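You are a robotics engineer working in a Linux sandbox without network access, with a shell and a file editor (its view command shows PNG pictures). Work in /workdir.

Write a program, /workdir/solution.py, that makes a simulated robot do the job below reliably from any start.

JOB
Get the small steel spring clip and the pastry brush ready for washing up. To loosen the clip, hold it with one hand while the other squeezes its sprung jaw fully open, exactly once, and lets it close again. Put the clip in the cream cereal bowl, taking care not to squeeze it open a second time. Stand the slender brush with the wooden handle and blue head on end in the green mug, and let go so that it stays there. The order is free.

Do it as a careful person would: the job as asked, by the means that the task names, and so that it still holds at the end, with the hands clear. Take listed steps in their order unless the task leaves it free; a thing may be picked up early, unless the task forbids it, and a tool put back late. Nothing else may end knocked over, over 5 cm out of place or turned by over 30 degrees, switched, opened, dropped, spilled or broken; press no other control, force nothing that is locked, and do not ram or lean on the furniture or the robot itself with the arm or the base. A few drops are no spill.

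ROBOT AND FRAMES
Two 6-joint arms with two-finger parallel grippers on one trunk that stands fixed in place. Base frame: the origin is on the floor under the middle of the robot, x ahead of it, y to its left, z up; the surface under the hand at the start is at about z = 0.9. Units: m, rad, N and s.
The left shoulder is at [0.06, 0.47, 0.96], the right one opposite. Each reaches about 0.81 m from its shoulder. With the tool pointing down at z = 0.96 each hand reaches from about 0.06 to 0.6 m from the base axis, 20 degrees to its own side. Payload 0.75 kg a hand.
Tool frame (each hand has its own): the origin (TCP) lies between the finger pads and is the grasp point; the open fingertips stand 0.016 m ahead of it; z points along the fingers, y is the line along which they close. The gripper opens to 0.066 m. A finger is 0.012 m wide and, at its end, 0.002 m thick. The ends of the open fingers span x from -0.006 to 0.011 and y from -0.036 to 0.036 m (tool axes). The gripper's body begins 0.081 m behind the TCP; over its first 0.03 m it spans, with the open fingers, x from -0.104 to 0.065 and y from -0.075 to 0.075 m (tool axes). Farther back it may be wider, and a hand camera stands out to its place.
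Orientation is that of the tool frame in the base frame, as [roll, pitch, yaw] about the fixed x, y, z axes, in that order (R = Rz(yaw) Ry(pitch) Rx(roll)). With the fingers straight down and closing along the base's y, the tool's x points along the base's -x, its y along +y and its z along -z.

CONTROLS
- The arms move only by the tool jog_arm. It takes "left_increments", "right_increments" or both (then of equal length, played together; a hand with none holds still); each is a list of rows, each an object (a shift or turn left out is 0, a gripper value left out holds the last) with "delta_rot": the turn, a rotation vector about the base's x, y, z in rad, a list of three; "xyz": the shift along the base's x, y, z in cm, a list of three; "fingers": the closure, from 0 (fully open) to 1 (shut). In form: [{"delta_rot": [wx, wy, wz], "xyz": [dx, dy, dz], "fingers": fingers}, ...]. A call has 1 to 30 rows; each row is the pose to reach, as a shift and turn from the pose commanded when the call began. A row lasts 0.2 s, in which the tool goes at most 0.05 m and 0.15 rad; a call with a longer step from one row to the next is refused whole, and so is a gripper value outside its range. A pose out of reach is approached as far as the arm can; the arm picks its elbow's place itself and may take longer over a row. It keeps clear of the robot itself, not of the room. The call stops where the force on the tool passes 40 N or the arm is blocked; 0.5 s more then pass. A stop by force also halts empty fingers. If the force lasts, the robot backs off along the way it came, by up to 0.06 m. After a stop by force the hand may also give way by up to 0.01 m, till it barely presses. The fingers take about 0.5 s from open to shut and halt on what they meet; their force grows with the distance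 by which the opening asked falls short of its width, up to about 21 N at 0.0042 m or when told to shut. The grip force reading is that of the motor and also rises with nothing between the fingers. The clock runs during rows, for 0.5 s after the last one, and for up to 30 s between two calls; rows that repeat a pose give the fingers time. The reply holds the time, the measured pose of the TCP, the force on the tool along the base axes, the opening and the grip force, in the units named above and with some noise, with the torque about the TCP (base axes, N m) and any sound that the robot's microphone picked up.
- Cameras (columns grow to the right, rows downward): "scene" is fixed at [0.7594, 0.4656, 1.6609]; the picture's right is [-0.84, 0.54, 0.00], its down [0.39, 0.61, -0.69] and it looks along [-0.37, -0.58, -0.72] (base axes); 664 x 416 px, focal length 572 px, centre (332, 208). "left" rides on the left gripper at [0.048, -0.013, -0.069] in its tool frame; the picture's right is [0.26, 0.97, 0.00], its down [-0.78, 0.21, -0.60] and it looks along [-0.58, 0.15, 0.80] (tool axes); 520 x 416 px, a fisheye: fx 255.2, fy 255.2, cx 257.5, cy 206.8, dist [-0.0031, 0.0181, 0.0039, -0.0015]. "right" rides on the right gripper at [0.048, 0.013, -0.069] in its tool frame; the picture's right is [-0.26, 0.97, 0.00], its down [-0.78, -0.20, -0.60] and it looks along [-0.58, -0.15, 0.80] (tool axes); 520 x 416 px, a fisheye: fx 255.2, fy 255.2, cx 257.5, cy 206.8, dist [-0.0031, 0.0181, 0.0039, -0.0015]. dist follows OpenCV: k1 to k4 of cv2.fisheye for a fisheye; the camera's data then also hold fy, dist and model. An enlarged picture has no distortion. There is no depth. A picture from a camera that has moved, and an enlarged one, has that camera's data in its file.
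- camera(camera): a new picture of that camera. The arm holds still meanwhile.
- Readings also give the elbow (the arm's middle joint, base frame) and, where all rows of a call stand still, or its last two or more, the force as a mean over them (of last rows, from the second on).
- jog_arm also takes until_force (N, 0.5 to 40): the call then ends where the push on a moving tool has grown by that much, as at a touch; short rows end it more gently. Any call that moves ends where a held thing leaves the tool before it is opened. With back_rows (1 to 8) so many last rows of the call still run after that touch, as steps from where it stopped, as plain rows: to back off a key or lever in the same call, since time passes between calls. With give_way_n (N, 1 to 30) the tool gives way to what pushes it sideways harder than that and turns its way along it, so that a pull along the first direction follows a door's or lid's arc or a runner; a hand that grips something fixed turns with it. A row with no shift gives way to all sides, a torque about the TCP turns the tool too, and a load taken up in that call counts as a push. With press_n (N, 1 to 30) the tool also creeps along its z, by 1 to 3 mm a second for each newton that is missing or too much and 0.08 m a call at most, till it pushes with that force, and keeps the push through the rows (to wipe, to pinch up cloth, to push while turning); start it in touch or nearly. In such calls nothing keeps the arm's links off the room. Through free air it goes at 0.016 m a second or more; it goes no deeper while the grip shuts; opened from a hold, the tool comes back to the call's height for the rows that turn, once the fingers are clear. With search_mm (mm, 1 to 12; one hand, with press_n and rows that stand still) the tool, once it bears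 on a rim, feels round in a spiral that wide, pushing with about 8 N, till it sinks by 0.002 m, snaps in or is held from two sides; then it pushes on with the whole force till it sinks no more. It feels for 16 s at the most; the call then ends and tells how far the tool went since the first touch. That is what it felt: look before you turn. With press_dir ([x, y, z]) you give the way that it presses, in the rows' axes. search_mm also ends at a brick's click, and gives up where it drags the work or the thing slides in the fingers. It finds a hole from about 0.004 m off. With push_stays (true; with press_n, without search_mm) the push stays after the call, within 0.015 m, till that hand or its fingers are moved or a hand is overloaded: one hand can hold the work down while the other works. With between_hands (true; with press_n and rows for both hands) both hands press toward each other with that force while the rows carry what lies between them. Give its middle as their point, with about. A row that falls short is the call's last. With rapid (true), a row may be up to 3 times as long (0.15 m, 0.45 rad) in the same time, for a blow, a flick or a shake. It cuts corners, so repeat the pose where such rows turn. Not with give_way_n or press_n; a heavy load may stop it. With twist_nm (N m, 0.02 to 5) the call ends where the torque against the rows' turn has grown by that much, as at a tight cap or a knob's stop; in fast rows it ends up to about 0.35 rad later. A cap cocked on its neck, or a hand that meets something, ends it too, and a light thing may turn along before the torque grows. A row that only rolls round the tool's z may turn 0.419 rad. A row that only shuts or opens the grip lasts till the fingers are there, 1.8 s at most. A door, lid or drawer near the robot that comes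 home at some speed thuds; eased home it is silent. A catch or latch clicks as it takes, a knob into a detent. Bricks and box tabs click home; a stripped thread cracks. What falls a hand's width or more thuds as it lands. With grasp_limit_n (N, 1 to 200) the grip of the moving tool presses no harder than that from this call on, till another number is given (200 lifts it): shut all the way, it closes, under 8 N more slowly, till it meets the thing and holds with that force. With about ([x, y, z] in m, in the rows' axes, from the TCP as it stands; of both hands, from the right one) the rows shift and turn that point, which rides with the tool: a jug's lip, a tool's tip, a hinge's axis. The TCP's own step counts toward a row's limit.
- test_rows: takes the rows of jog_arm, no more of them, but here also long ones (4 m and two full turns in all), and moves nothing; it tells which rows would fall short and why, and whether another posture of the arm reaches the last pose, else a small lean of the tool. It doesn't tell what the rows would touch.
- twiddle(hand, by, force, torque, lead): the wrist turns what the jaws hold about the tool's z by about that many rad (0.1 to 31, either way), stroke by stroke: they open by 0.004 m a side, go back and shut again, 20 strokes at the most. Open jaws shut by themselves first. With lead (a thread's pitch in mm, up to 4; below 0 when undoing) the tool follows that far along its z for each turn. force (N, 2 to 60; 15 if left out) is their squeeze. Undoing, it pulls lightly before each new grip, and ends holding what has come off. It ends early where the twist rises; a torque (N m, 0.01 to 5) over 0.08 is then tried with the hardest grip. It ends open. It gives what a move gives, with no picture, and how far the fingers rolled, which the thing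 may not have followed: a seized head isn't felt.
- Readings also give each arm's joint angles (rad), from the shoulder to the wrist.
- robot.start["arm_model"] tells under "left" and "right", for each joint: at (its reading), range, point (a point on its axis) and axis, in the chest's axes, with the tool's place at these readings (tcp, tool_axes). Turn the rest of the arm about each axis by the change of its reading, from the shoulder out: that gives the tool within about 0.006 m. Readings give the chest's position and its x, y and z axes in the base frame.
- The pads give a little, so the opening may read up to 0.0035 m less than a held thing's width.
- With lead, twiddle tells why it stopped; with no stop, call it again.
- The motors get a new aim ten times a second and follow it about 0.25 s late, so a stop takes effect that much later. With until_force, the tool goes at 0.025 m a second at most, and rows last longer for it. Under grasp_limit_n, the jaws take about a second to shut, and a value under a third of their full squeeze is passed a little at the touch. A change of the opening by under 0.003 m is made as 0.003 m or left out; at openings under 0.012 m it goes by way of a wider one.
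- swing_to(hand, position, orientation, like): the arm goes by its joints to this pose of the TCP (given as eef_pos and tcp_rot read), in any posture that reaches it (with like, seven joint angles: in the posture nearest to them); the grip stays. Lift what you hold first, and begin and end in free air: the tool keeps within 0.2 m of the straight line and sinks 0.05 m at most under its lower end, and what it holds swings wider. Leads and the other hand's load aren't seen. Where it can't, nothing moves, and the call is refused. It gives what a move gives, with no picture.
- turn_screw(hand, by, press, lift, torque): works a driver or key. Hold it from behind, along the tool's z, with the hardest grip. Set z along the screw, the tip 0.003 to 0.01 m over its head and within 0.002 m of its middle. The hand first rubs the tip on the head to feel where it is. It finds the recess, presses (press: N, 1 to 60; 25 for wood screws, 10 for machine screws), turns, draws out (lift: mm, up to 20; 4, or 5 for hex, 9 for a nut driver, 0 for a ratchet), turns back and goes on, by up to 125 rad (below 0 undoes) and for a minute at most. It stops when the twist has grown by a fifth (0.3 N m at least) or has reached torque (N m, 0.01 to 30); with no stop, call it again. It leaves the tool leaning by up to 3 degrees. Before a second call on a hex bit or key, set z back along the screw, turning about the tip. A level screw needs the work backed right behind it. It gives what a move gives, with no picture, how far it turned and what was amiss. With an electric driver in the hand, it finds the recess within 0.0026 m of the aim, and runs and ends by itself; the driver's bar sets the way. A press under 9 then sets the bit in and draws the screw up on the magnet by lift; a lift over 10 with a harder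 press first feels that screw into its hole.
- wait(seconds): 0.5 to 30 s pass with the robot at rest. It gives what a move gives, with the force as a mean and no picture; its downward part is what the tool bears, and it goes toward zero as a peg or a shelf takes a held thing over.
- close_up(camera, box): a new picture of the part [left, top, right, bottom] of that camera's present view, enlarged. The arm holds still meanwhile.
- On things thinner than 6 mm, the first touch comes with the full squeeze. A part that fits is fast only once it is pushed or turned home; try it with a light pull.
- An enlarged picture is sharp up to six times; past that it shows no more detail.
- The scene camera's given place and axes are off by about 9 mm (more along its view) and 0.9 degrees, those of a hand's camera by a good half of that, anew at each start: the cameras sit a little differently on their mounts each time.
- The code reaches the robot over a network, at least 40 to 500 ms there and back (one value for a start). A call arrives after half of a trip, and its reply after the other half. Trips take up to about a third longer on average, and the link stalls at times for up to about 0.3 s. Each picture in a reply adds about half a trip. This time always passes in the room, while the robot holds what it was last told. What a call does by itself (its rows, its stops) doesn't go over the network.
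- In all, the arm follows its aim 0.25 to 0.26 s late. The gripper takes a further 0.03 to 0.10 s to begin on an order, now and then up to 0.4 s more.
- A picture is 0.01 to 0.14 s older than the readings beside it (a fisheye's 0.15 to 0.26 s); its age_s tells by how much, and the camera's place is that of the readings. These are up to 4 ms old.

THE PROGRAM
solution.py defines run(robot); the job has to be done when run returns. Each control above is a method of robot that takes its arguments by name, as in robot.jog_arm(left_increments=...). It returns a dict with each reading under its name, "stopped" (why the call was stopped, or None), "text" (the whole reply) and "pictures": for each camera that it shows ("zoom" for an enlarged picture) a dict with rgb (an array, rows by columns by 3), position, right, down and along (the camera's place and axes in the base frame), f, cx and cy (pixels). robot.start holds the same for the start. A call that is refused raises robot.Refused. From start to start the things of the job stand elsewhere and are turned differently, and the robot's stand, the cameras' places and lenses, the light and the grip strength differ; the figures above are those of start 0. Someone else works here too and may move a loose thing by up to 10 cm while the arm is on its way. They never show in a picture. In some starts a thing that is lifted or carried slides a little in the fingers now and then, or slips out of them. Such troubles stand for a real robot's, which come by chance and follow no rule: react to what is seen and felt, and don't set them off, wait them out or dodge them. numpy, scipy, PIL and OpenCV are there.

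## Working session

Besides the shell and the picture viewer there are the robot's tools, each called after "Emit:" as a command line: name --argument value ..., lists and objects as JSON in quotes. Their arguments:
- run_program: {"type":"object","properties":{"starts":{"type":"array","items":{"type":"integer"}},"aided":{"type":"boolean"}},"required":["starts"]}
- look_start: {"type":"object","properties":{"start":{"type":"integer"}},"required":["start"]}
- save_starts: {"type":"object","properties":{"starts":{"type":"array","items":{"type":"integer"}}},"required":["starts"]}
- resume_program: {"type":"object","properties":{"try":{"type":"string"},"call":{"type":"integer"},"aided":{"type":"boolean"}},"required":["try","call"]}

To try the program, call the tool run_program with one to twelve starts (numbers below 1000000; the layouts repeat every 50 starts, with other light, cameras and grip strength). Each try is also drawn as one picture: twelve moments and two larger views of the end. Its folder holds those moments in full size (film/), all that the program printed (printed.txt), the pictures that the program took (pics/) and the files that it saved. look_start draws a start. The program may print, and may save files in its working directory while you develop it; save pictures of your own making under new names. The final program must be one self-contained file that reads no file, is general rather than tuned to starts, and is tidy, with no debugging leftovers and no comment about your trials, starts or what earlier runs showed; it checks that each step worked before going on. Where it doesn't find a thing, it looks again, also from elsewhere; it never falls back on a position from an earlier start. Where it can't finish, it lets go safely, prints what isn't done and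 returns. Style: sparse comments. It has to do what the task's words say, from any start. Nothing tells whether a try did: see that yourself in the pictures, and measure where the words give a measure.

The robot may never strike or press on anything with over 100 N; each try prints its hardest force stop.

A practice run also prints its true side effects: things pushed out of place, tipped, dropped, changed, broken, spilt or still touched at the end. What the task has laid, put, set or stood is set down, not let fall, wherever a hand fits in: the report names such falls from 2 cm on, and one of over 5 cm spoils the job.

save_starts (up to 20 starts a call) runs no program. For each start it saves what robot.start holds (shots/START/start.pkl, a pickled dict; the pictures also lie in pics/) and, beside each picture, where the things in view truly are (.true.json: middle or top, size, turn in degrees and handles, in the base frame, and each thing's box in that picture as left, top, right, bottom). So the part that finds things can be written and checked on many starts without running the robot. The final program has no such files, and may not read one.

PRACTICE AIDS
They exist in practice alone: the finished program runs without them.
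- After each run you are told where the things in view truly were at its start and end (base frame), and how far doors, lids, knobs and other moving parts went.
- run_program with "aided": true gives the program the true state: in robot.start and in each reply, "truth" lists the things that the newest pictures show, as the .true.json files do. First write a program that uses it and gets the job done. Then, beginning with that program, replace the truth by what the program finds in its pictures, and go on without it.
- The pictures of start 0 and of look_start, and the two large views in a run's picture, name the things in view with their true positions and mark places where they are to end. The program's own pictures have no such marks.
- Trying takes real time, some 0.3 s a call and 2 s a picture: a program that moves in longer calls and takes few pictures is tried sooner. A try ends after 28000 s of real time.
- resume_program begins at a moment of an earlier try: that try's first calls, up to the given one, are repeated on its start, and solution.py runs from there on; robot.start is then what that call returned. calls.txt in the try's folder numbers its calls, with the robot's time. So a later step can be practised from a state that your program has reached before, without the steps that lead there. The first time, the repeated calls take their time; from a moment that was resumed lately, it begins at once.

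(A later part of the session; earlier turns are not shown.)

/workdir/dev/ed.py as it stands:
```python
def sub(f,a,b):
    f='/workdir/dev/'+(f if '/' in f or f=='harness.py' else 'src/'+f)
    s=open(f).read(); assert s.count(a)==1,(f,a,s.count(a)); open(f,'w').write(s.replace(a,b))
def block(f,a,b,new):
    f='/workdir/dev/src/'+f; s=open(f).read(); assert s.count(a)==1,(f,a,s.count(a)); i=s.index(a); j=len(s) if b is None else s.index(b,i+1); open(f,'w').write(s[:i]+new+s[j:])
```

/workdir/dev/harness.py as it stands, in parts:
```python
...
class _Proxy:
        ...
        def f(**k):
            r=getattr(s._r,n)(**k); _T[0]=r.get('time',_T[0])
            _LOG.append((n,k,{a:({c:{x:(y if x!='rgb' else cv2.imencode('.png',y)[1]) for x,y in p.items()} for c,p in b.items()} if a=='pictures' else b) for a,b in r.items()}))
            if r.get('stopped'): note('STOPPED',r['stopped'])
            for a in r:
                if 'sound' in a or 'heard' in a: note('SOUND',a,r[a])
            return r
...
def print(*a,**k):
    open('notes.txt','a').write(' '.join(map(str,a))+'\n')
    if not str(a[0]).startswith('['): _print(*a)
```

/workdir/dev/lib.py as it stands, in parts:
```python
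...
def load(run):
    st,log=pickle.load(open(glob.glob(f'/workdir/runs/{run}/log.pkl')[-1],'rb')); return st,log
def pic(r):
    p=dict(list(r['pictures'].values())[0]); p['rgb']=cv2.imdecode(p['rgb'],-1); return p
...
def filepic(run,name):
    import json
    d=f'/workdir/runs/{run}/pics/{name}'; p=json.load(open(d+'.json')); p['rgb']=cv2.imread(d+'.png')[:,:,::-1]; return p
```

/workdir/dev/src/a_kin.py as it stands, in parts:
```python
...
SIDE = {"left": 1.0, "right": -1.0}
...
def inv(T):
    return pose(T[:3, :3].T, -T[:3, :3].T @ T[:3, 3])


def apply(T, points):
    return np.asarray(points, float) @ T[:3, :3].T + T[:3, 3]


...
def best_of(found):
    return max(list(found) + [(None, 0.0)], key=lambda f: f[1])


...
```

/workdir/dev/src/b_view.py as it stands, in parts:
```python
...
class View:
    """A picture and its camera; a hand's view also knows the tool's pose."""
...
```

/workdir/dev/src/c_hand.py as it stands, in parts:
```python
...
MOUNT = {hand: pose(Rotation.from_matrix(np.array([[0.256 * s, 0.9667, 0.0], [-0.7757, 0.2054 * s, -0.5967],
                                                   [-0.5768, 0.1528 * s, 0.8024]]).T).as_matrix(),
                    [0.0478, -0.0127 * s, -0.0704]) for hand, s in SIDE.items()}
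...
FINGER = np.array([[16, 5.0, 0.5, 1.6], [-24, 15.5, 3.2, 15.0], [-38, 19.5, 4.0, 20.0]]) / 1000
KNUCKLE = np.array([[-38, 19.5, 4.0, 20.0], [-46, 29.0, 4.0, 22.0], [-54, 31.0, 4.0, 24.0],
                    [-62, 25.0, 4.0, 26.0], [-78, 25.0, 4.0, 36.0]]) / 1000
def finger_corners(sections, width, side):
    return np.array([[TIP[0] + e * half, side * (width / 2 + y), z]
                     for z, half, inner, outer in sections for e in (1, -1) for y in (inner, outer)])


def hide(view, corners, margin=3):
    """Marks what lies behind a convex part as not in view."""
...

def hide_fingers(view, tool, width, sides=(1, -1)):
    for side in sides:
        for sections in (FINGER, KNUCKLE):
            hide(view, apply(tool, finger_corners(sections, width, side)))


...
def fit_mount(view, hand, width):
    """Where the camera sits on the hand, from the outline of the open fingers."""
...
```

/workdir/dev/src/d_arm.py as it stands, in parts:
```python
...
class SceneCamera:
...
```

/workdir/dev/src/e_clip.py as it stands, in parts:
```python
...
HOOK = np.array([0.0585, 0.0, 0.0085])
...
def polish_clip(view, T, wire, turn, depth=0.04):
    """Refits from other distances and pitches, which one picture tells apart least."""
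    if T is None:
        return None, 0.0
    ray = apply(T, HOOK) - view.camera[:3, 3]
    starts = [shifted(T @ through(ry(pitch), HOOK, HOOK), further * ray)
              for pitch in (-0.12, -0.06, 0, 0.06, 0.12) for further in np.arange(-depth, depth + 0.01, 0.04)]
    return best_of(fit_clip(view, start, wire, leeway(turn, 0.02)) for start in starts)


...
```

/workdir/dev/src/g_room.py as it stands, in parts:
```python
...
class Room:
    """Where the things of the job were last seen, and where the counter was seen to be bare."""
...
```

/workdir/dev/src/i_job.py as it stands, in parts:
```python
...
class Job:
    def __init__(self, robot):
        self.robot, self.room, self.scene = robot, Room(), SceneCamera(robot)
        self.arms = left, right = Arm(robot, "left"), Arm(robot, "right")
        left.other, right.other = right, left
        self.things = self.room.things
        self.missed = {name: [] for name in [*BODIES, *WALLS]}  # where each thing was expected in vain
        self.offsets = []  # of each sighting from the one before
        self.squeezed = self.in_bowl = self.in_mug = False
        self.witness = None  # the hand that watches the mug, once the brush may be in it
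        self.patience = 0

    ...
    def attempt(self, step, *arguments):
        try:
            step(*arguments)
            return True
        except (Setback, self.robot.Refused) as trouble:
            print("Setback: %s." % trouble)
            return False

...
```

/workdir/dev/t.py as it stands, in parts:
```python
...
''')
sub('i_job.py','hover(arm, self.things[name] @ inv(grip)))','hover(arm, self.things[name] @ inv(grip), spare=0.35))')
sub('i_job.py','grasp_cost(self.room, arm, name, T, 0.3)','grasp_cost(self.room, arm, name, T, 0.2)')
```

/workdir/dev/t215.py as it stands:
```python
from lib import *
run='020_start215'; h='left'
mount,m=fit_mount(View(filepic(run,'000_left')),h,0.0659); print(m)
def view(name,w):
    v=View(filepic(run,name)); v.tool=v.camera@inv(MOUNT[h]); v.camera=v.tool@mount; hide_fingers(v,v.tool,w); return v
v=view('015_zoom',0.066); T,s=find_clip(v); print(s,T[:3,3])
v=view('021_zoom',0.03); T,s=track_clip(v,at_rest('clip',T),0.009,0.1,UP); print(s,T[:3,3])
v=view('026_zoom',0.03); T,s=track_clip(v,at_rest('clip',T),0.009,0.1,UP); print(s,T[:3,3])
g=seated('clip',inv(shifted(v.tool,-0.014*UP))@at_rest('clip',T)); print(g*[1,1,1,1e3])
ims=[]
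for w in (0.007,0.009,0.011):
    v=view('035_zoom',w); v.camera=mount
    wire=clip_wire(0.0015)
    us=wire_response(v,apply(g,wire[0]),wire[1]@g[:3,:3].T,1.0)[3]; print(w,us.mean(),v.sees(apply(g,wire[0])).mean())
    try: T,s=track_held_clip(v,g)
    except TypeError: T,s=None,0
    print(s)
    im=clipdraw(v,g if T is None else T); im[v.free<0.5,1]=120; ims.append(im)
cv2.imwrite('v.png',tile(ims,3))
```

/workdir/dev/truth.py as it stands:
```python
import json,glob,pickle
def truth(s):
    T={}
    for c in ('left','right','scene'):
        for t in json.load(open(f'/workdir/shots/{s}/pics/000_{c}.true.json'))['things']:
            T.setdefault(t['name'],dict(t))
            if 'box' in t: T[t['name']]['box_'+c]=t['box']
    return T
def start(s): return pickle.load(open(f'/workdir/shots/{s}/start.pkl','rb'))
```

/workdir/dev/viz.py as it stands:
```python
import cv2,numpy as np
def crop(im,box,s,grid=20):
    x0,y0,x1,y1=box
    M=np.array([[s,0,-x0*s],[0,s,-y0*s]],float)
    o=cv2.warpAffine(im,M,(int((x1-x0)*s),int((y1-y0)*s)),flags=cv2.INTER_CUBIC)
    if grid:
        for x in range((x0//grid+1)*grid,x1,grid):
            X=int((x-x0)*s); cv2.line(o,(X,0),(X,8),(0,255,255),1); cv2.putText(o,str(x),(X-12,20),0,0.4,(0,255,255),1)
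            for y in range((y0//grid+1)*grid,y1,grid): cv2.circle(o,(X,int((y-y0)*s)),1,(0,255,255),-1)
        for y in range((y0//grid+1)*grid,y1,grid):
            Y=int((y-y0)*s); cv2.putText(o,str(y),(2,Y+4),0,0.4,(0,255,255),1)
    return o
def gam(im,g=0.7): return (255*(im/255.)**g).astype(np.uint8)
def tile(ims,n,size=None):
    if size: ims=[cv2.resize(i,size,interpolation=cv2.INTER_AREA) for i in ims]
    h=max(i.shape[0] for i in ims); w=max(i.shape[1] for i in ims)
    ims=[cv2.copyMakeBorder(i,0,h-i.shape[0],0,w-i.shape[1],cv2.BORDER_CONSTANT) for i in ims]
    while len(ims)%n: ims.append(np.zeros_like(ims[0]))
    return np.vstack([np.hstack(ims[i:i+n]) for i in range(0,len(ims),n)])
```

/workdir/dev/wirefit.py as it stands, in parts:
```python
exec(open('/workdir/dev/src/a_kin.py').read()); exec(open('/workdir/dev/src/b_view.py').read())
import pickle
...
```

View /workdir/dev/v.png

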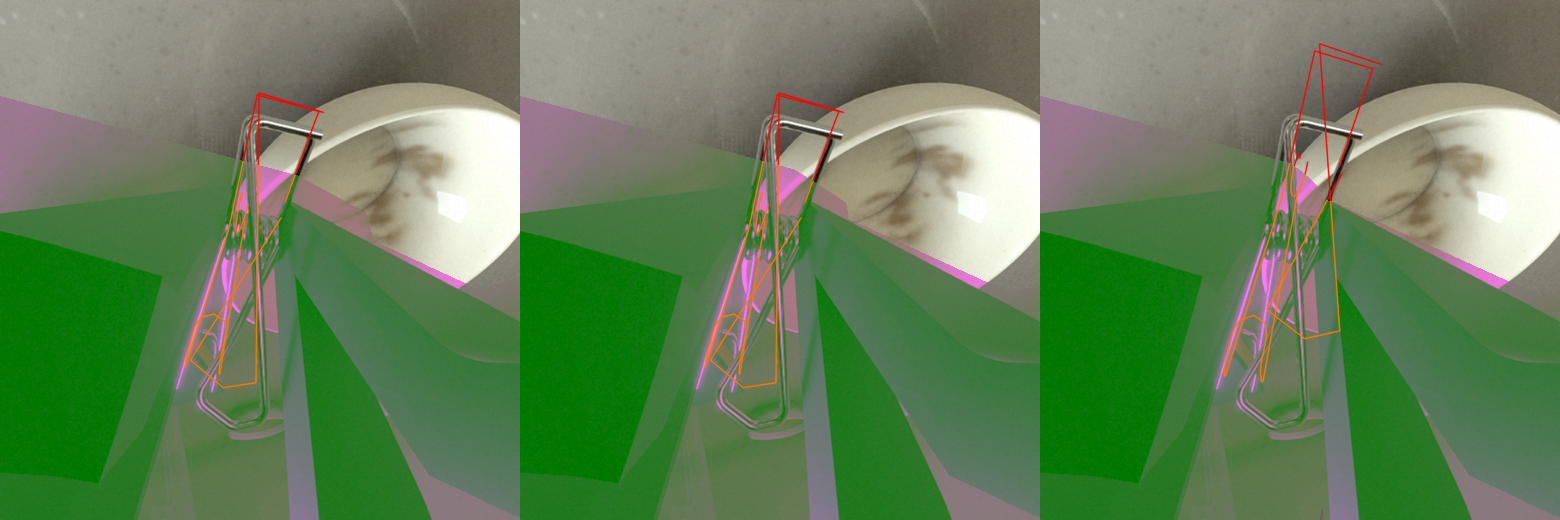

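```bash
cd /workdir/dev; export OMP_NUM_THREADS=1 OPENBLAS_NUM_THREADS=1; cat > t215b.py <<'EOF'
from lib import *
run='020_start215'; h='left'
mount,m=fit_mount(View(filepic(run,'000_left')),h,0.0659); print(m,1e3*mount[:3,3],1e3*(mount-MOUNT[h])[:3,3])
ims=[]
for name,w in (('035_zoom',0.008),('026_zoom',0.03),('000_left',0.066)):
  for secs in (FINGER,KNUCKLE):
    v=View(filepic(run,name)); v.camera=mount
    for side in (1,-1): hide(v,finger_corners(secs,w,side))
    if name=='035_zoom': print(1e3*apply(inv(mount),finger_corners(secs,w,-1)))
    im=gam(v.rgb[:,:,::-1]).copy(); im[v.free<0.5,1]=120; ims.append(im)
cv2.imwrite('v.png',tile(ims[::2]+ims[1::2],3))
EOF
python t215b.py
```

```text
0.868421052631579 [ 36.39 -11.11 -62.36] [-11.41   1.59   8.04]
[[ -0.91 -23.1   80.53]
 [ -1.98 -23.33  80.36]
 [ -3.46 -15.35  86.31]
 [ -4.52 -15.58  86.14]
 [ -0.88  -7.88  41.98]
 [-12.29 -10.3   40.19]
 [ -8.78  16.15  59.91]
 [-20.19  13.73  58.12]
 [ -0.64  -2.78  28.32]
 [-16.11  -6.05  25.9 ]
 [-10.58  27.45  50.88]
 [-26.05  24.18  48.45]]
[[ -0.64  -2.78  28.32]
 [-16.11  -6.05  25.9 ]
 [-10.58  27.45  50.88]
 [-26.05  24.18  48.45]
 [  1.77  -5.36  16.42]
 [-15.63  -9.04  13.69]
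 [-13.01  39.6   49.96]
 [-30.41  35.91  47.22]
 [  2.28  -2.12   8.85]
 [-17.06  -6.22   5.81]
 [-13.52  45.93  44.7 ]
 [-32.86  41.84  41.66]
 [  0.74   7.31   5.9 ]
 [-20.53   2.81   2.57]
 [-12.    46.06  34.82]
 [-33.27  41.56  31.48]
 [  0.73  16.87  -6.92]
 [-30.22  10.32 -11.78]
 [-12.01  55.63  21.99]
 [-42.96  49.08  17.13]]
```

View /workdir/dev/v.png

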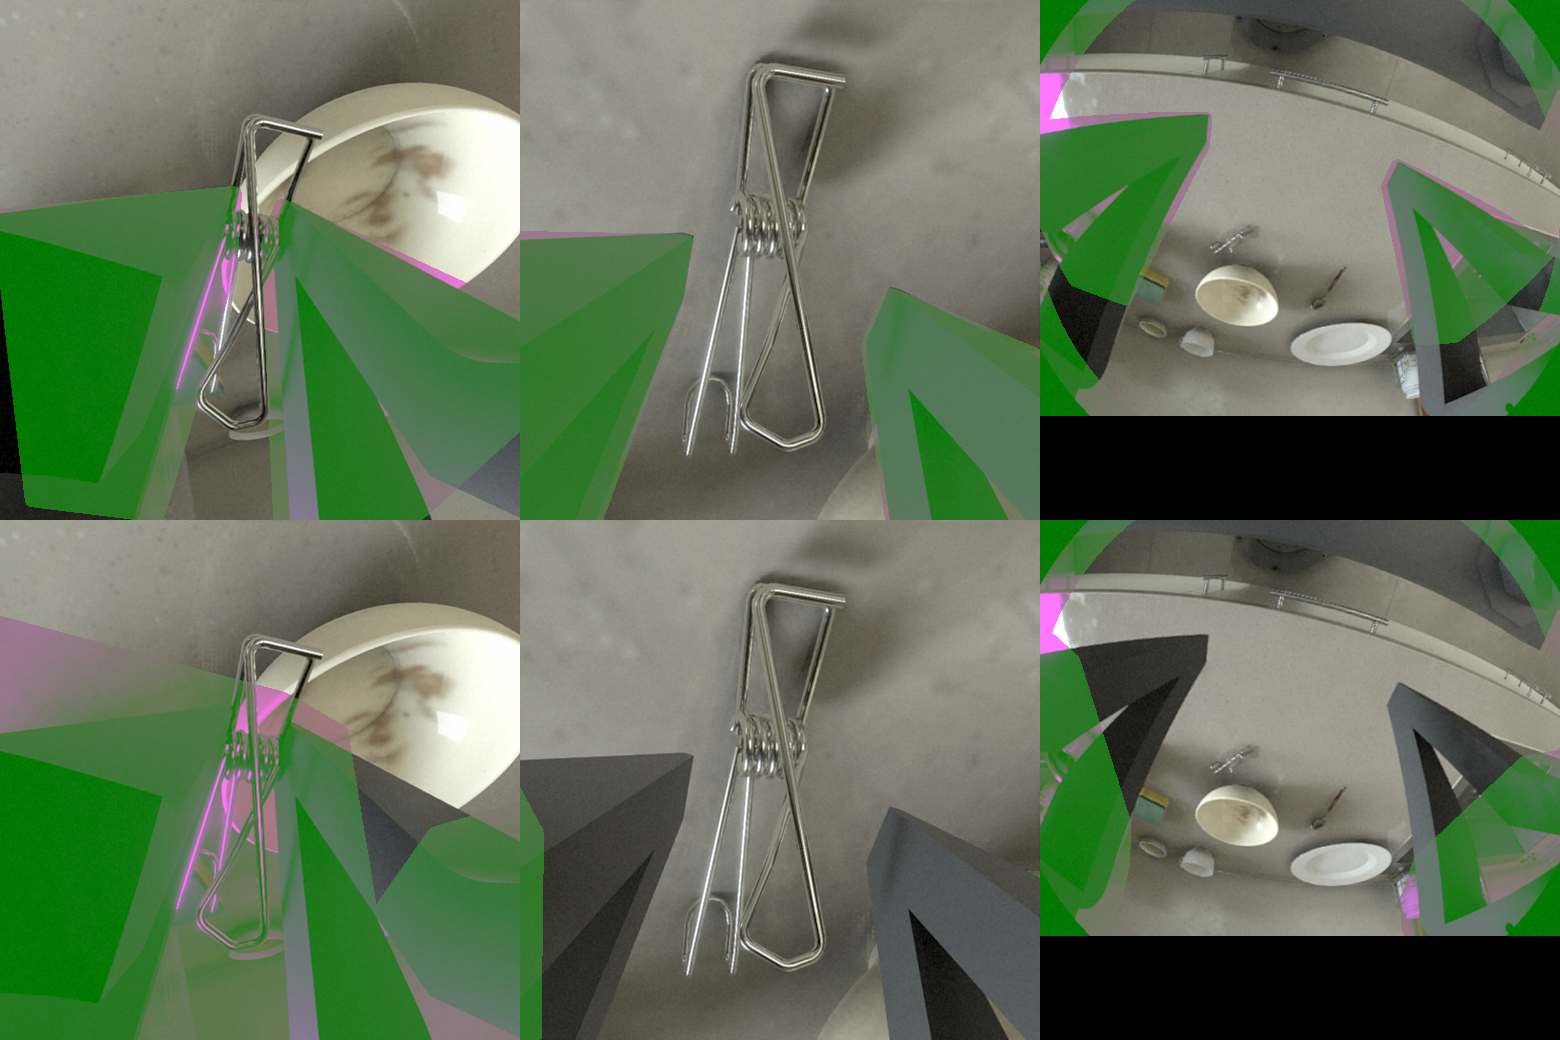

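```bash
cd /workdir/dev; export OMP_NUM_THREADS=1 OPENBLAS_NUM_THREADS=1; cat harness.py; ls /workdir/runs/*/views.pkl | wc -l; ls /workdir/runs/*/log.pkl | wc -l; cat > near.py <<'EOF'
from lib import *
import os
out=[]
for d in sorted(glob.glob('/workdir/runs/*/log.pkl')):
    run=d.split('/')[-2]
    try: st,log=load(run)
    except Exception as e: continue
    for h in ('left','right'):
        w=0.066; cs=[]
        for i,(n,k,r) in enumerate(log):
            w=r.get(h+'_gripper_width',w)
            if n in('close_up','camera') and k['camera']==h and w<0.02: cs.append((i+1,n,w))
        if cs:
            m,sc=fit_mount(View(st['pictures'][h]),h,0.0659)
            depth=apply(inv(m),[0.0315,-0.008*SIDE[h],-0.046])
            out.append((depth[2],run,h,m,sc,cs))
pickle.dump(out,open('near.pkl','wb'))
out.sort(key=lambda o:o[0])
for o in out[:25]: print(round(1e3*o[0],1),o[1],o[2],1e3*(o[3]-MOUNT[o[2]])[:3,3],round(o[4],2),o[5][:2])
EOF
timeout 550 python near.py
```

```text
# ===== development harness
import pickle as _pk, time as _tm, traceback as _tb
_LOG=[]; _NOTES=[]; _T=[0.0]
def note(*a):
    with np.printoptions(precision=3,suppress=True,linewidth=200): print('[%d %.0fs]'%(len(_LOG),_T[0]),*[round(float(x),4) if isinstance(x,(float,np.floating)) else x for x in a])
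def shot(tag,view,lines=(),text=''):
    im=(255*(view.rgb[:,:,::-1]/255.)**0.7).astype(np.uint8).copy()
    e=cv2.morphologyEx((view.free>0.5).astype(np.uint8),cv2.MORPH_GRADIENT,np.ones((2,2)))>0; im[e]=(160,90,0)
    for L in lines: cv2.polylines(im,[np.clip(view.project(np.array(L))*16,-1e6,1e6).astype(np.int32)],False,(0,0,255),1,cv2.LINE_AA,4)
    cv2.putText(im,'%d %s %s'%(len(_LOG),tag,text),(4,20),0,0.65,(0,255,255),2); _NOTES.append(0)
    cv2.imwrite('dbg_%03d_%03d_%s.jpg'%(len(_NOTES),len(_LOG),tag),im)
def clipshot(tag,view,T,score,opened=0.0):
    shot(tag,view,[] if T is None else [apply(T,CLIP_BODY),apply(T,(CLIP_LEVER-COIL)@ry(opened).T+COIL)],'%.2f'%score)
def solidshot(tag,view,found):
    L=[]; txt=''
    for n,(T,sc) in found.items():
        txt+='%s %.2f '%(n[:2],sc)
        if T is not None: L+=[[p-1.5*a/view.scale(p),p+1.5*a/view.scale(p)] for p in apply(T,SOLIDS[n].outline(apply(inv(T),view.camera[:3,3]))[0]) for a in view.camera[:3,:2].T]
    shot(tag,view,L,txt)
def brush_truth():
    b,m=TRUE('oil brush'),TRUE('used mug')
    if b and m:
        c=np.array(m['centre'])-0.018*rz(np.radians(m['yaw']))[:,0]; c[2]=0.9
        return 'TRUE tip',1e3*(b['centre']+0.103*unit(np.array(b['centre'])-b['handles'][0])-c),b['tilt'],b['foot_top_z']
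def TRUE(name):
    for n,k,r in _LOG[::-1]+[(0,0,_START[0])]:
        for t in r.get('truth') or []:
            if t['name']==name: return t
_START=[None]
class _Proxy:
    def __init__(s,r): s._r=r; s.start=r.start; s.Refused=r.Refused; _START[0]=r.start
    def __getattr__(s,n):
        def f(**k):
            r=getattr(s._r,n)(**k); _T[0]=r.get('time',_T[0])
            _LOG.append((n,k,{a:({c:{x:(y if x!='rgb' else cv2.imencode('.png',y)[1]) for x,y in p.items()} for c,p in b.items()} if a=='pictures' else b) for a,b in r.items()}))
            if r.get('stopped'): note('STOPPED',r['stopped'])
            for a in r:
                if 'sound' in a or 'heard' in a: note('SOUND',a,r[a])
            return r
        return f
_run=run
def run(robot):
    t0=_tm.process_time()
    try: _run(_Proxy(robot))
    except Exception: _tb.print_exc(file=__import__('sys').stdout)
    _pk.dump((robot.start,_LOG),open('log.pkl','wb')); note('cpu',_tm.process_time()-t0)
_print=print; _out=[]
def print(*a,**k):
    open('notes.txt','a').write(' '.join(map(str,a))+'\n')
    if not str(a[0]).startswith('['): _print(*a)
5
87Traceback (most recent call last):
  File "/workdir/dev/near.py", line 10, in <module>
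    for i,(n,k,r) in enumerate(log):
          ^^^^^^^
ValueError: too many values to unpack (expected 3)
```

```bash
cd /workdir/dev; export OMP_NUM_THREADS=1 OPENBLAS_NUM_THREADS=1; sed -i 's/    for h in (.left.,.right.):/    if not log or len(log[0])!=3: continue\n&/' near.py; timeout 550 python near.py; cat > near2.py <<'EOF'
from lib import *
out=sorted(pickle.load(open('near.pkl','rb')),key=lambda o:o[0]); ims=[]; seen=set()
for d,run,h,m,sc,cs in out:
    if (run[4:],h) in seen: continue
    seen.add((run[4:],h)); st,log=load(run)
    c,n,w=min(cs,key=lambda c:(c[1]!='close_up',c[2]))
    v=View(pic(log[c-1][2])); v.camera=m; im=gam(v.rgb[:,:,::-1]).copy()
    for secs,col in ((FINGER,(0,255,0)),(KNUCKLE,(0,0,255))):
        v.free[:]=1
        for side in (1,-1): hide(v,finger_corners(secs,w,side))
        im[cv2.morphologyEx((v.free>0.5).astype(np.uint8),cv2.MORPH_GRADIENT,np.ones((2,2)))>0]=col
    s=400/max(im.shape[:2]); im=cv2.resize(im,None,fx=s,fy=s,interpolation=cv2.INTER_AREA)
    cv2.putText(im,'%s %s %.1f w%.1f'%(run,h[0],1e3*d,1e3*w),(4,20),0,0.55,(0,255,255),2); ims.append(im)
    if len(ims)==12: break
cv2.imwrite('v.png',tile(ims,4))
EOF
python near2.py
```

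```text
12.3 013_start27 right [-11.78   2.87  13.74] 0.76 [(69, 'close_up', 0.0177), (72, 'close_up', 0.0161)]
15.0 012_start4 right [-9.27 -3.11 11.02] 0.92 [(61, 'close_up', 0.0175), (64, 'close_up', 0.0149)]
16.4 016_start38 left [-9.12  2.12  9.63] 0.95 [(24, 'close_up', 0.012), (50, 'close_up', 0.0121)]
19.3 013_start47 right [ -6.91 -11.     5.85] 0.92 [(45, 'close_up', 0.0168), (48, 'close_up', 0.016)]
19.4 013_start14 right [-8.05 -4.07  6.26] 0.97 [(28, 'close_up', 0.0116), (30, 'close_up', 0.0116)]
19.6 013_start43 right [-10.2   -3.32   4.67] 0.87 [(73, 'close_up', 0.0173), (76, 'close_up', 0.0162)]
19.7 013_start31 left [-3.64  5.5   8.73] 0.95 [(27, 'close_up', 0.0113), (30, 'close_up', 0.0113)]
19.7 014_start31 left [-3.64  5.5   8.73] 0.95 [(26, 'close_up', 0.0113), (29, 'close_up', 0.0113)]
21.2 019_start52 right [-4.75  0.42  7.29] 0.87 [(86, 'close_up', 0.0194), (89, 'close_up', 0.0147)]
21.3 009_start0 right [-2.65 -5.32  7.51] 1.0 [(45, 'close_up', 0.0148)]
21.3 010_start0 right [-2.65 -5.32  7.51] 1.0 [(21, 'camera', 0.0158)]
22.0 009_start0 left [-3.42  3.18  6.57] 1.0 [(23, 'close_up', 0.0119), (25, 'close_up', 0.0119)]
22.1 013_start47 left [-8.72  4.39  2.32] 0.87 [(24, 'close_up', 0.0113), (26, 'close_up', 0.0113)]
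22.2 012_start26 left [-3.63 -0.55  6.85] 0.97 [(33, 'close_up', 0.0122), (76, 'close_up', 0.0118)]
22.2 013_start26 left [-3.63 -0.55  6.85] 0.97 [(29, 'close_up', 0.0114), (54, 'close_up', 0.0116)]
22.4 012_start36 left [-5.26  7.22  3.96] 0.97 [(25, 'close_up', 0.012), (27, 'close_up', 0.012)]
22.5 011_start2 left [-2.2   0.76  7.2 ] 1.0 [(26, 'close_up', 0.0115), (28, 'close_up', 0.011)]
22.7 014_start12 left [-1.78  6.43  6.19] 1.0 [(26, 'close_up', 0.0118), (28, 'close_up', 0.0118)]
23.3 013_start32 left [1.8  6.57 8.01] 0.95 [(49, 'close_up', 0.0166), (52, 'close_up', 0.0155)]
23.8 018_start53 left [-4.35 -0.06  4.21] 1.0 [(26, 'close_up', 0.0118), (28, 'close_up', 0.0118)]
23.9 014_start24 right [-5.74  1.19  3.32] 0.89 [(42, 'close_up', 0.0178), (45, 'close_up', 0.0149)]
24.4 014_start12 right [-4.6   0.82  3.4 ] 1.0 [(44, 'close_up', 0.0181), (47, 'close_up', 0.0155)]
24.6 018_start50 right [-1.56 -7.32  3.76] 1.0 [(46, 'close_up', 0.0195), (49, 'close_up', 0.016)]
24.6 010_start26 right [-6.49  6.05  2.73] 0.89 [(33, 'camera', 0.0158), (35, 'camera', 0.0158)]
24.6 013_start26 right [-6.49  6.05  2.73] 0.89 [(72, 'close_up', 0.0186), (75, 'close_up', 0.016)]
```

View /workdir/dev/v.png

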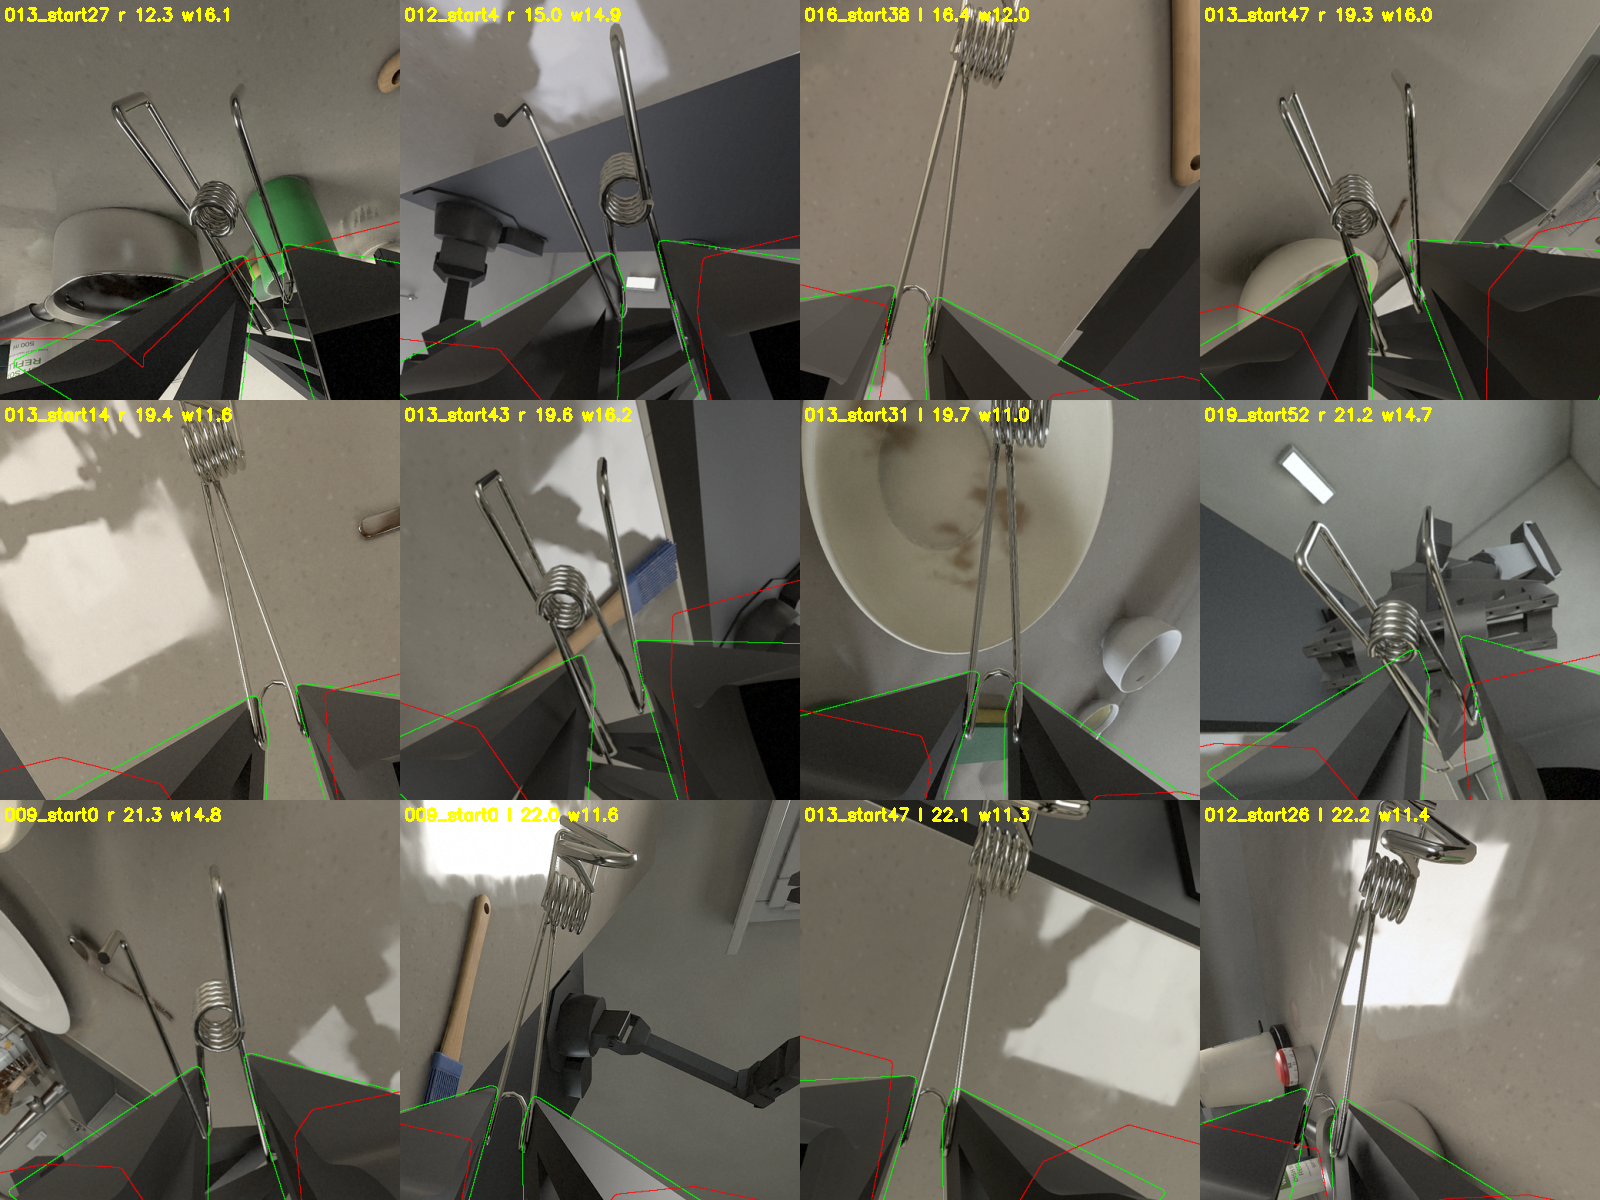

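```bash
cd /workdir/dev; export OMP_NUM_THREADS=1 OPENBLAS_NUM_THREADS=1; cat > e1.py <<'EOF'
from ed import *
block('c_hand.py','KNUCKLE = ','\n\ndef finger_corners','KNUCKLE = np.array([[-38, 19.5, 4.0, 20.0], [-52, 23.5, 4.0, 24.0], [-78, 25.0, 4.0, 36.0]]) / 1000\n')
EOF
python e1.py; cat > near3.py <<'EOF'
from lib import *
out=sorted(pickle.load(open('near.pkl','rb')),key=lambda o:o[0]); ims=[]; seen=set()
for d,run,h,m,sc,cs in out[:3]+out[60::38][:3]:
  st,log=load(run)
  c,n,w=min(cs,key=lambda c:(c[1]!='camera',c[2]))
  for p,w in ((pic(log[c-1][2]),w),(st['pictures'][h],0.066)):
    v=View(p); v.camera=m; im=gam(v.rgb[:,:,::-1]).copy()
    for secs,col in ((FINGER,(0,255,0)),(KNUCKLE,(0,0,255))):
        v.free[:]=1
        for side in (1,-1): hide(v,finger_corners(secs,w,side))
        im[cv2.morphologyEx((v.free>0.5).astype(np.uint8),cv2.MORPH_GRADIENT,np.ones((2,2)))>0]=col
    s=400/max(im.shape[:2]); im=cv2.resize(im,None,fx=s,fy=s,interpolation=cv2.INTER_AREA)
    cv2.putText(im,'%s %s %.1f w%.1f'%(run,h[0],1e3*d,1e3*w),(4,20),0,0.55,(0,255,255),2); ims.append(im)
cv2.imwrite('v.png',tile(ims,4))
EOF
python near3.py; cp v.png v2.png; python t215.py
```

```text
0.868421052631579
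0.54640764 [0.51 0.08 0.91]
0.5485913 [0.51 0.08 0.91]
0.55078626 [0.51 0.08 0.91]
[[  -0.96    0.     -0.29    7.07]
 [   0.      1.      0.01   -0.05]
 [   0.29    0.01   -0.96   21.67]
 [   0.      0.      0.   1000.  ]]
0.007 0.3108108108108108 0.3108108108108108
0.3377400621090871
0.009 0.42342342342342343 0.42342342342342343
0.3680879980425555
0.011 0.7162162162162162 0.7252252252252253
0.4465763590652708
```

View /workdir/dev/v2.png

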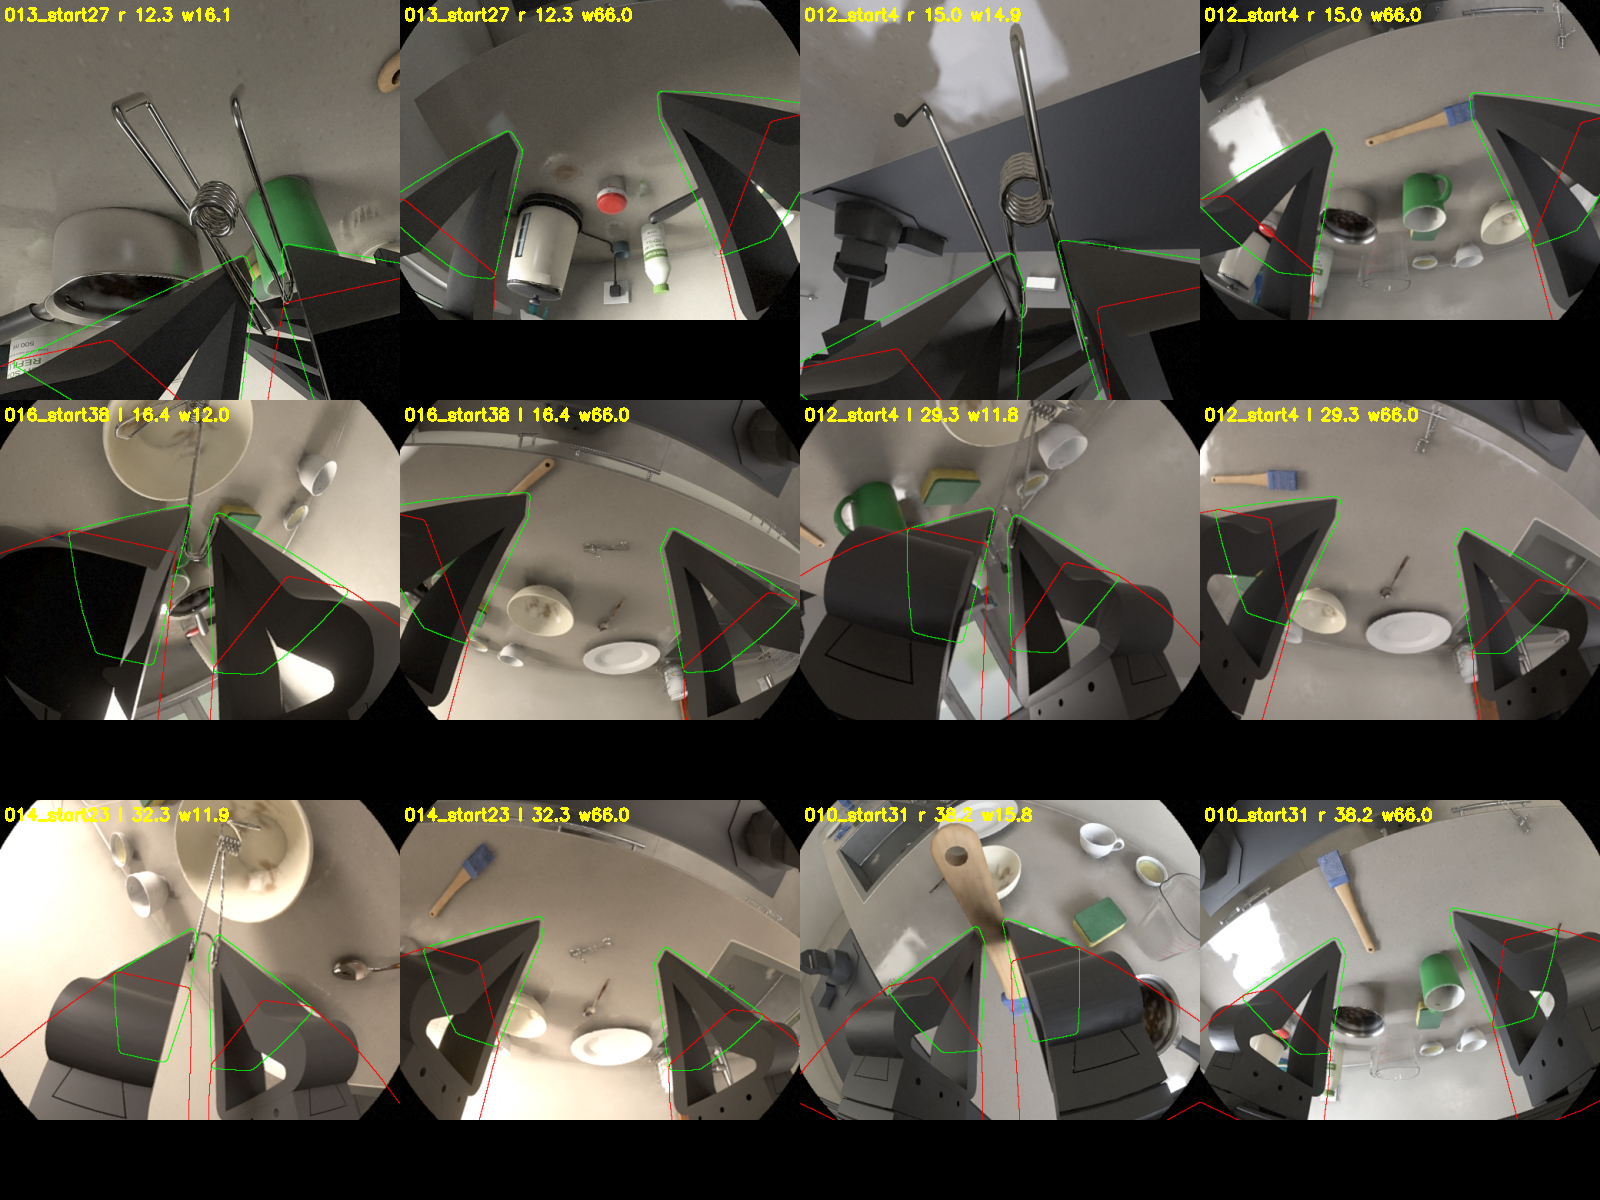

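View /workdir/dev/v.png

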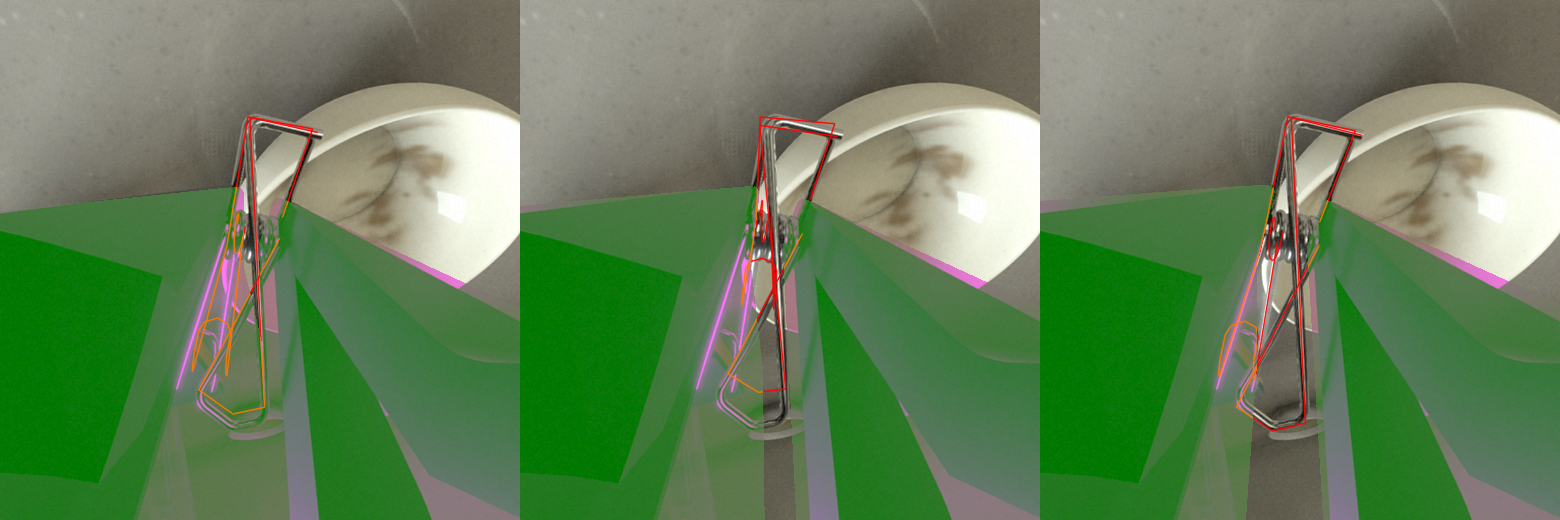

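```bash
cd /workdir/dev; export OMP_NUM_THREADS=1 OPENBLAS_NUM_THREADS=1; cat > e1.py <<'EOF'
from ed import *
block('c_hand.py','KNUCKLE = ','\n\ndef finger_corners','KNUCKLE = np.array([[-38, 19.5, 4.5, 20.0], [-52, 23.5, 6.5, 24.0], [-78, 25.0, 7.0, 36.0]]) / 1000\n')
sub('c_hand.py','''def hide_fingers(view, tool, width, sides=(1, -1)):
    for side in sides:''','''def hide_fingers(view, tool, width):
    for side in (1, -1):''')
sub('a_kin.py','max(list(found) + [(None, 0.0)], key=lambda f: f[1])','max(found, key=lambda f: f[1], default=(None, 0.0))')
sub('e_clip.py','''    if T is None:
        return None, 0.0
    ray = apply(T, HOOK)''','''    ray = apply(T, HOOK)''')
sub('i_job.py','''        except (Setback, self.robot.Refused) as trouble:
''','''        except Exception as trouble:  # a refused call or a failed fit must not leave a thing in the air either
''')
sub('i_job.py','self.robot, self.room, self.scene = robot, Room(), SceneCamera(robot)','self.room, self.scene = Room(), SceneCamera(robot)')
EOF
python e1.py; grep -n 'hide_fingers(\|best_of(\|self.robot' src/*.py | cut -c1-170; cat dr.py; ls /workdir/runs/020_start433/pics | grep png | tr '\n' ' '; python build.py
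```

```text
src/a_kin.py:102:def best_of(found):
src/c_hand.py:31:def hide_fingers(view, tool, width):
src/d_arm.py:10:        self.robot, self.hand = robot, hand
src/d_arm.py:84:        reply = self.robot.jog_arm(**{self.hand + "_increments": increments})
src/d_arm.py:174:        view = View(self.robot.start["pictures"][self.hand])
src/d_arm.py:176:        hide_fingers(view, np.eye(4), self.width if self.load else OPENING)
src/d_arm.py:186:        hide_fingers(view, view.tool, self.width)
src/d_arm.py:190:        picture = self.robot.camera(camera=self.hand)["pictures"][self.hand]
src/d_arm.py:196:        return self.view_of(self.robot.close_up(camera=self.hand, box=part)["pictures"]["zoom"])
src/d_arm.py:222:        self.robot, self.lens = robot, View(robot.start["pictures"]["scene"])
src/d_arm.py:230:        return self.view_of(self.robot.camera(camera="scene")["pictures"]["scene"])
src/d_arm.py:234:        return self.view_of(self.robot.close_up(camera="scene", box=part)["pictures"]["zoom"])
src/e_clip.py:144:    return polish_clip(view, best_of(found)[0], wire, turn)
src/e_clip.py:152:    return best_of(fit_clip(view, start, wire, leeway(turn, 0.02)) for start in starts)
src/e_clip.py:181:    return best_of([polish_clip(view, T, clip_wire(0.0015, upto=upto), turn),
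src/e_clip.py:197:        found.append(fit(best_of(found)[0], *RANDOM.normal(0, [[0.03, 0.05, 0.02], [0.002, 0.0005, 0.003]])))
src/e_clip.py:198:    return best_of(found)
src/f_solid.py:127:        return best_of((T, score) for T, score in found if abs(T[2, 3] - TABLE) < 0.07 and self.shown(view, T) > 0.5)
src/f_solid.py:139:        if best_of(found)[1] < self.sure:
src/f_solid.py:146:        return best_of(found)
src/f_solid.py:164:    return best_of(map(search, np.linspace(-0.048, 0.018, 12)))
src/i_job.py:107:            if best_of(found)[1] > CLIP_SURE:
src/i_job.py:109:        if best_of(found)[1] > CLIP_LIKELY:
src/i_job.py:110:            self.things["clip"] = best_of(found)[0]
src/i_job.py:268:                hide_fingers(view, seen @ inv(holder.grip), holder.width)
src/i_job.py:385:        hide_fingers(view, hand, arm.width)
src/i_job.py:386:        T, score = best_of([(T, score), solid.fit(view, T, 0.01)])
src/i_job.py:458:        T, score = best_of(SOLIDS["brush"].search(view, leans @ rz(spin) @ ry(np.pi / 2), apply(mug, 0.037 * UP),
import pickle,glob,numpy as np,re,sys
for d in sorted(glob.glob('/workdir/runs/'+sys.argv[1])):
    s,L=pickle.load(open(d+'/log.pkl','rb')); N=open(d+'/notes.txt').read().splitlines()
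    for i,l in enumerate(N):
        if ' drop ' not in l: continue
        c=int(l[1:].split()[0]); h=N[i-1].split()[3]
        g=lambda i,n='wire hanging clip':([(t['centre'],t.get('foot_top_z'),t['yaw']) for t in L[i-1][2].get('truth') or [] if t['name']==n] or [[[0]*3,[0,0],0]])[0]
        b='used cereal bowl'; gr=[x for x in N[:i] if ' grip ' in x][-1].split('[')[-1]
        print(d[-11:],h[0],l.split('drop')[1],'go',np.array(N[i-1].split('[')[2][:-1].split(),float).round(),'z',g(c+1)[0][2],g(c+1)[1][0],'>',g(c+4)[0][2],'bowl',(1e3*np.subtract(g(c+4,b)[0],g(c-3,b)[0]))[:2].round(),g(c,b)[2]-g(c-3,b)[2],g(c+4,b)[2]-g(c-3,b)[2],np.array(gr[:-1].split(),float).round(),np.round(L[c-1][2][h+'_tcp_rot'],1))
000_left.png 000_right.png 000_scene.png 001_scene.png 005_right.png 009_left.png 010_scene.png 011_zoom.png 014_left.png 015_zoom.png 020_zoom.png 023_zoom.png 032_zoom.png 035_zoom.png 038_zoom.png 043_zoom.png 047_zoom.png 054_zoom.png 057_zoom.png 061_zoom.png 073_zoom.png 076_left.png 077_zoom.png 083_left.png 084_zoom.png 092_left.png 093_zoom.png 098_right.png 099_right.png 104_right.png 106_right.png 114_right.png 118_left.png 119_left.png 120_zoom.png 121_zoom.png 122_zoom.png 123_zoom.png 127_left.png 128_zoom.png 129_zoom.png 130_zoom.png 131_zoom.png 135_left.png 140_zoom.png 141_zoom.png 142_zoom.png 143_zoom.png 1963 lines
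```

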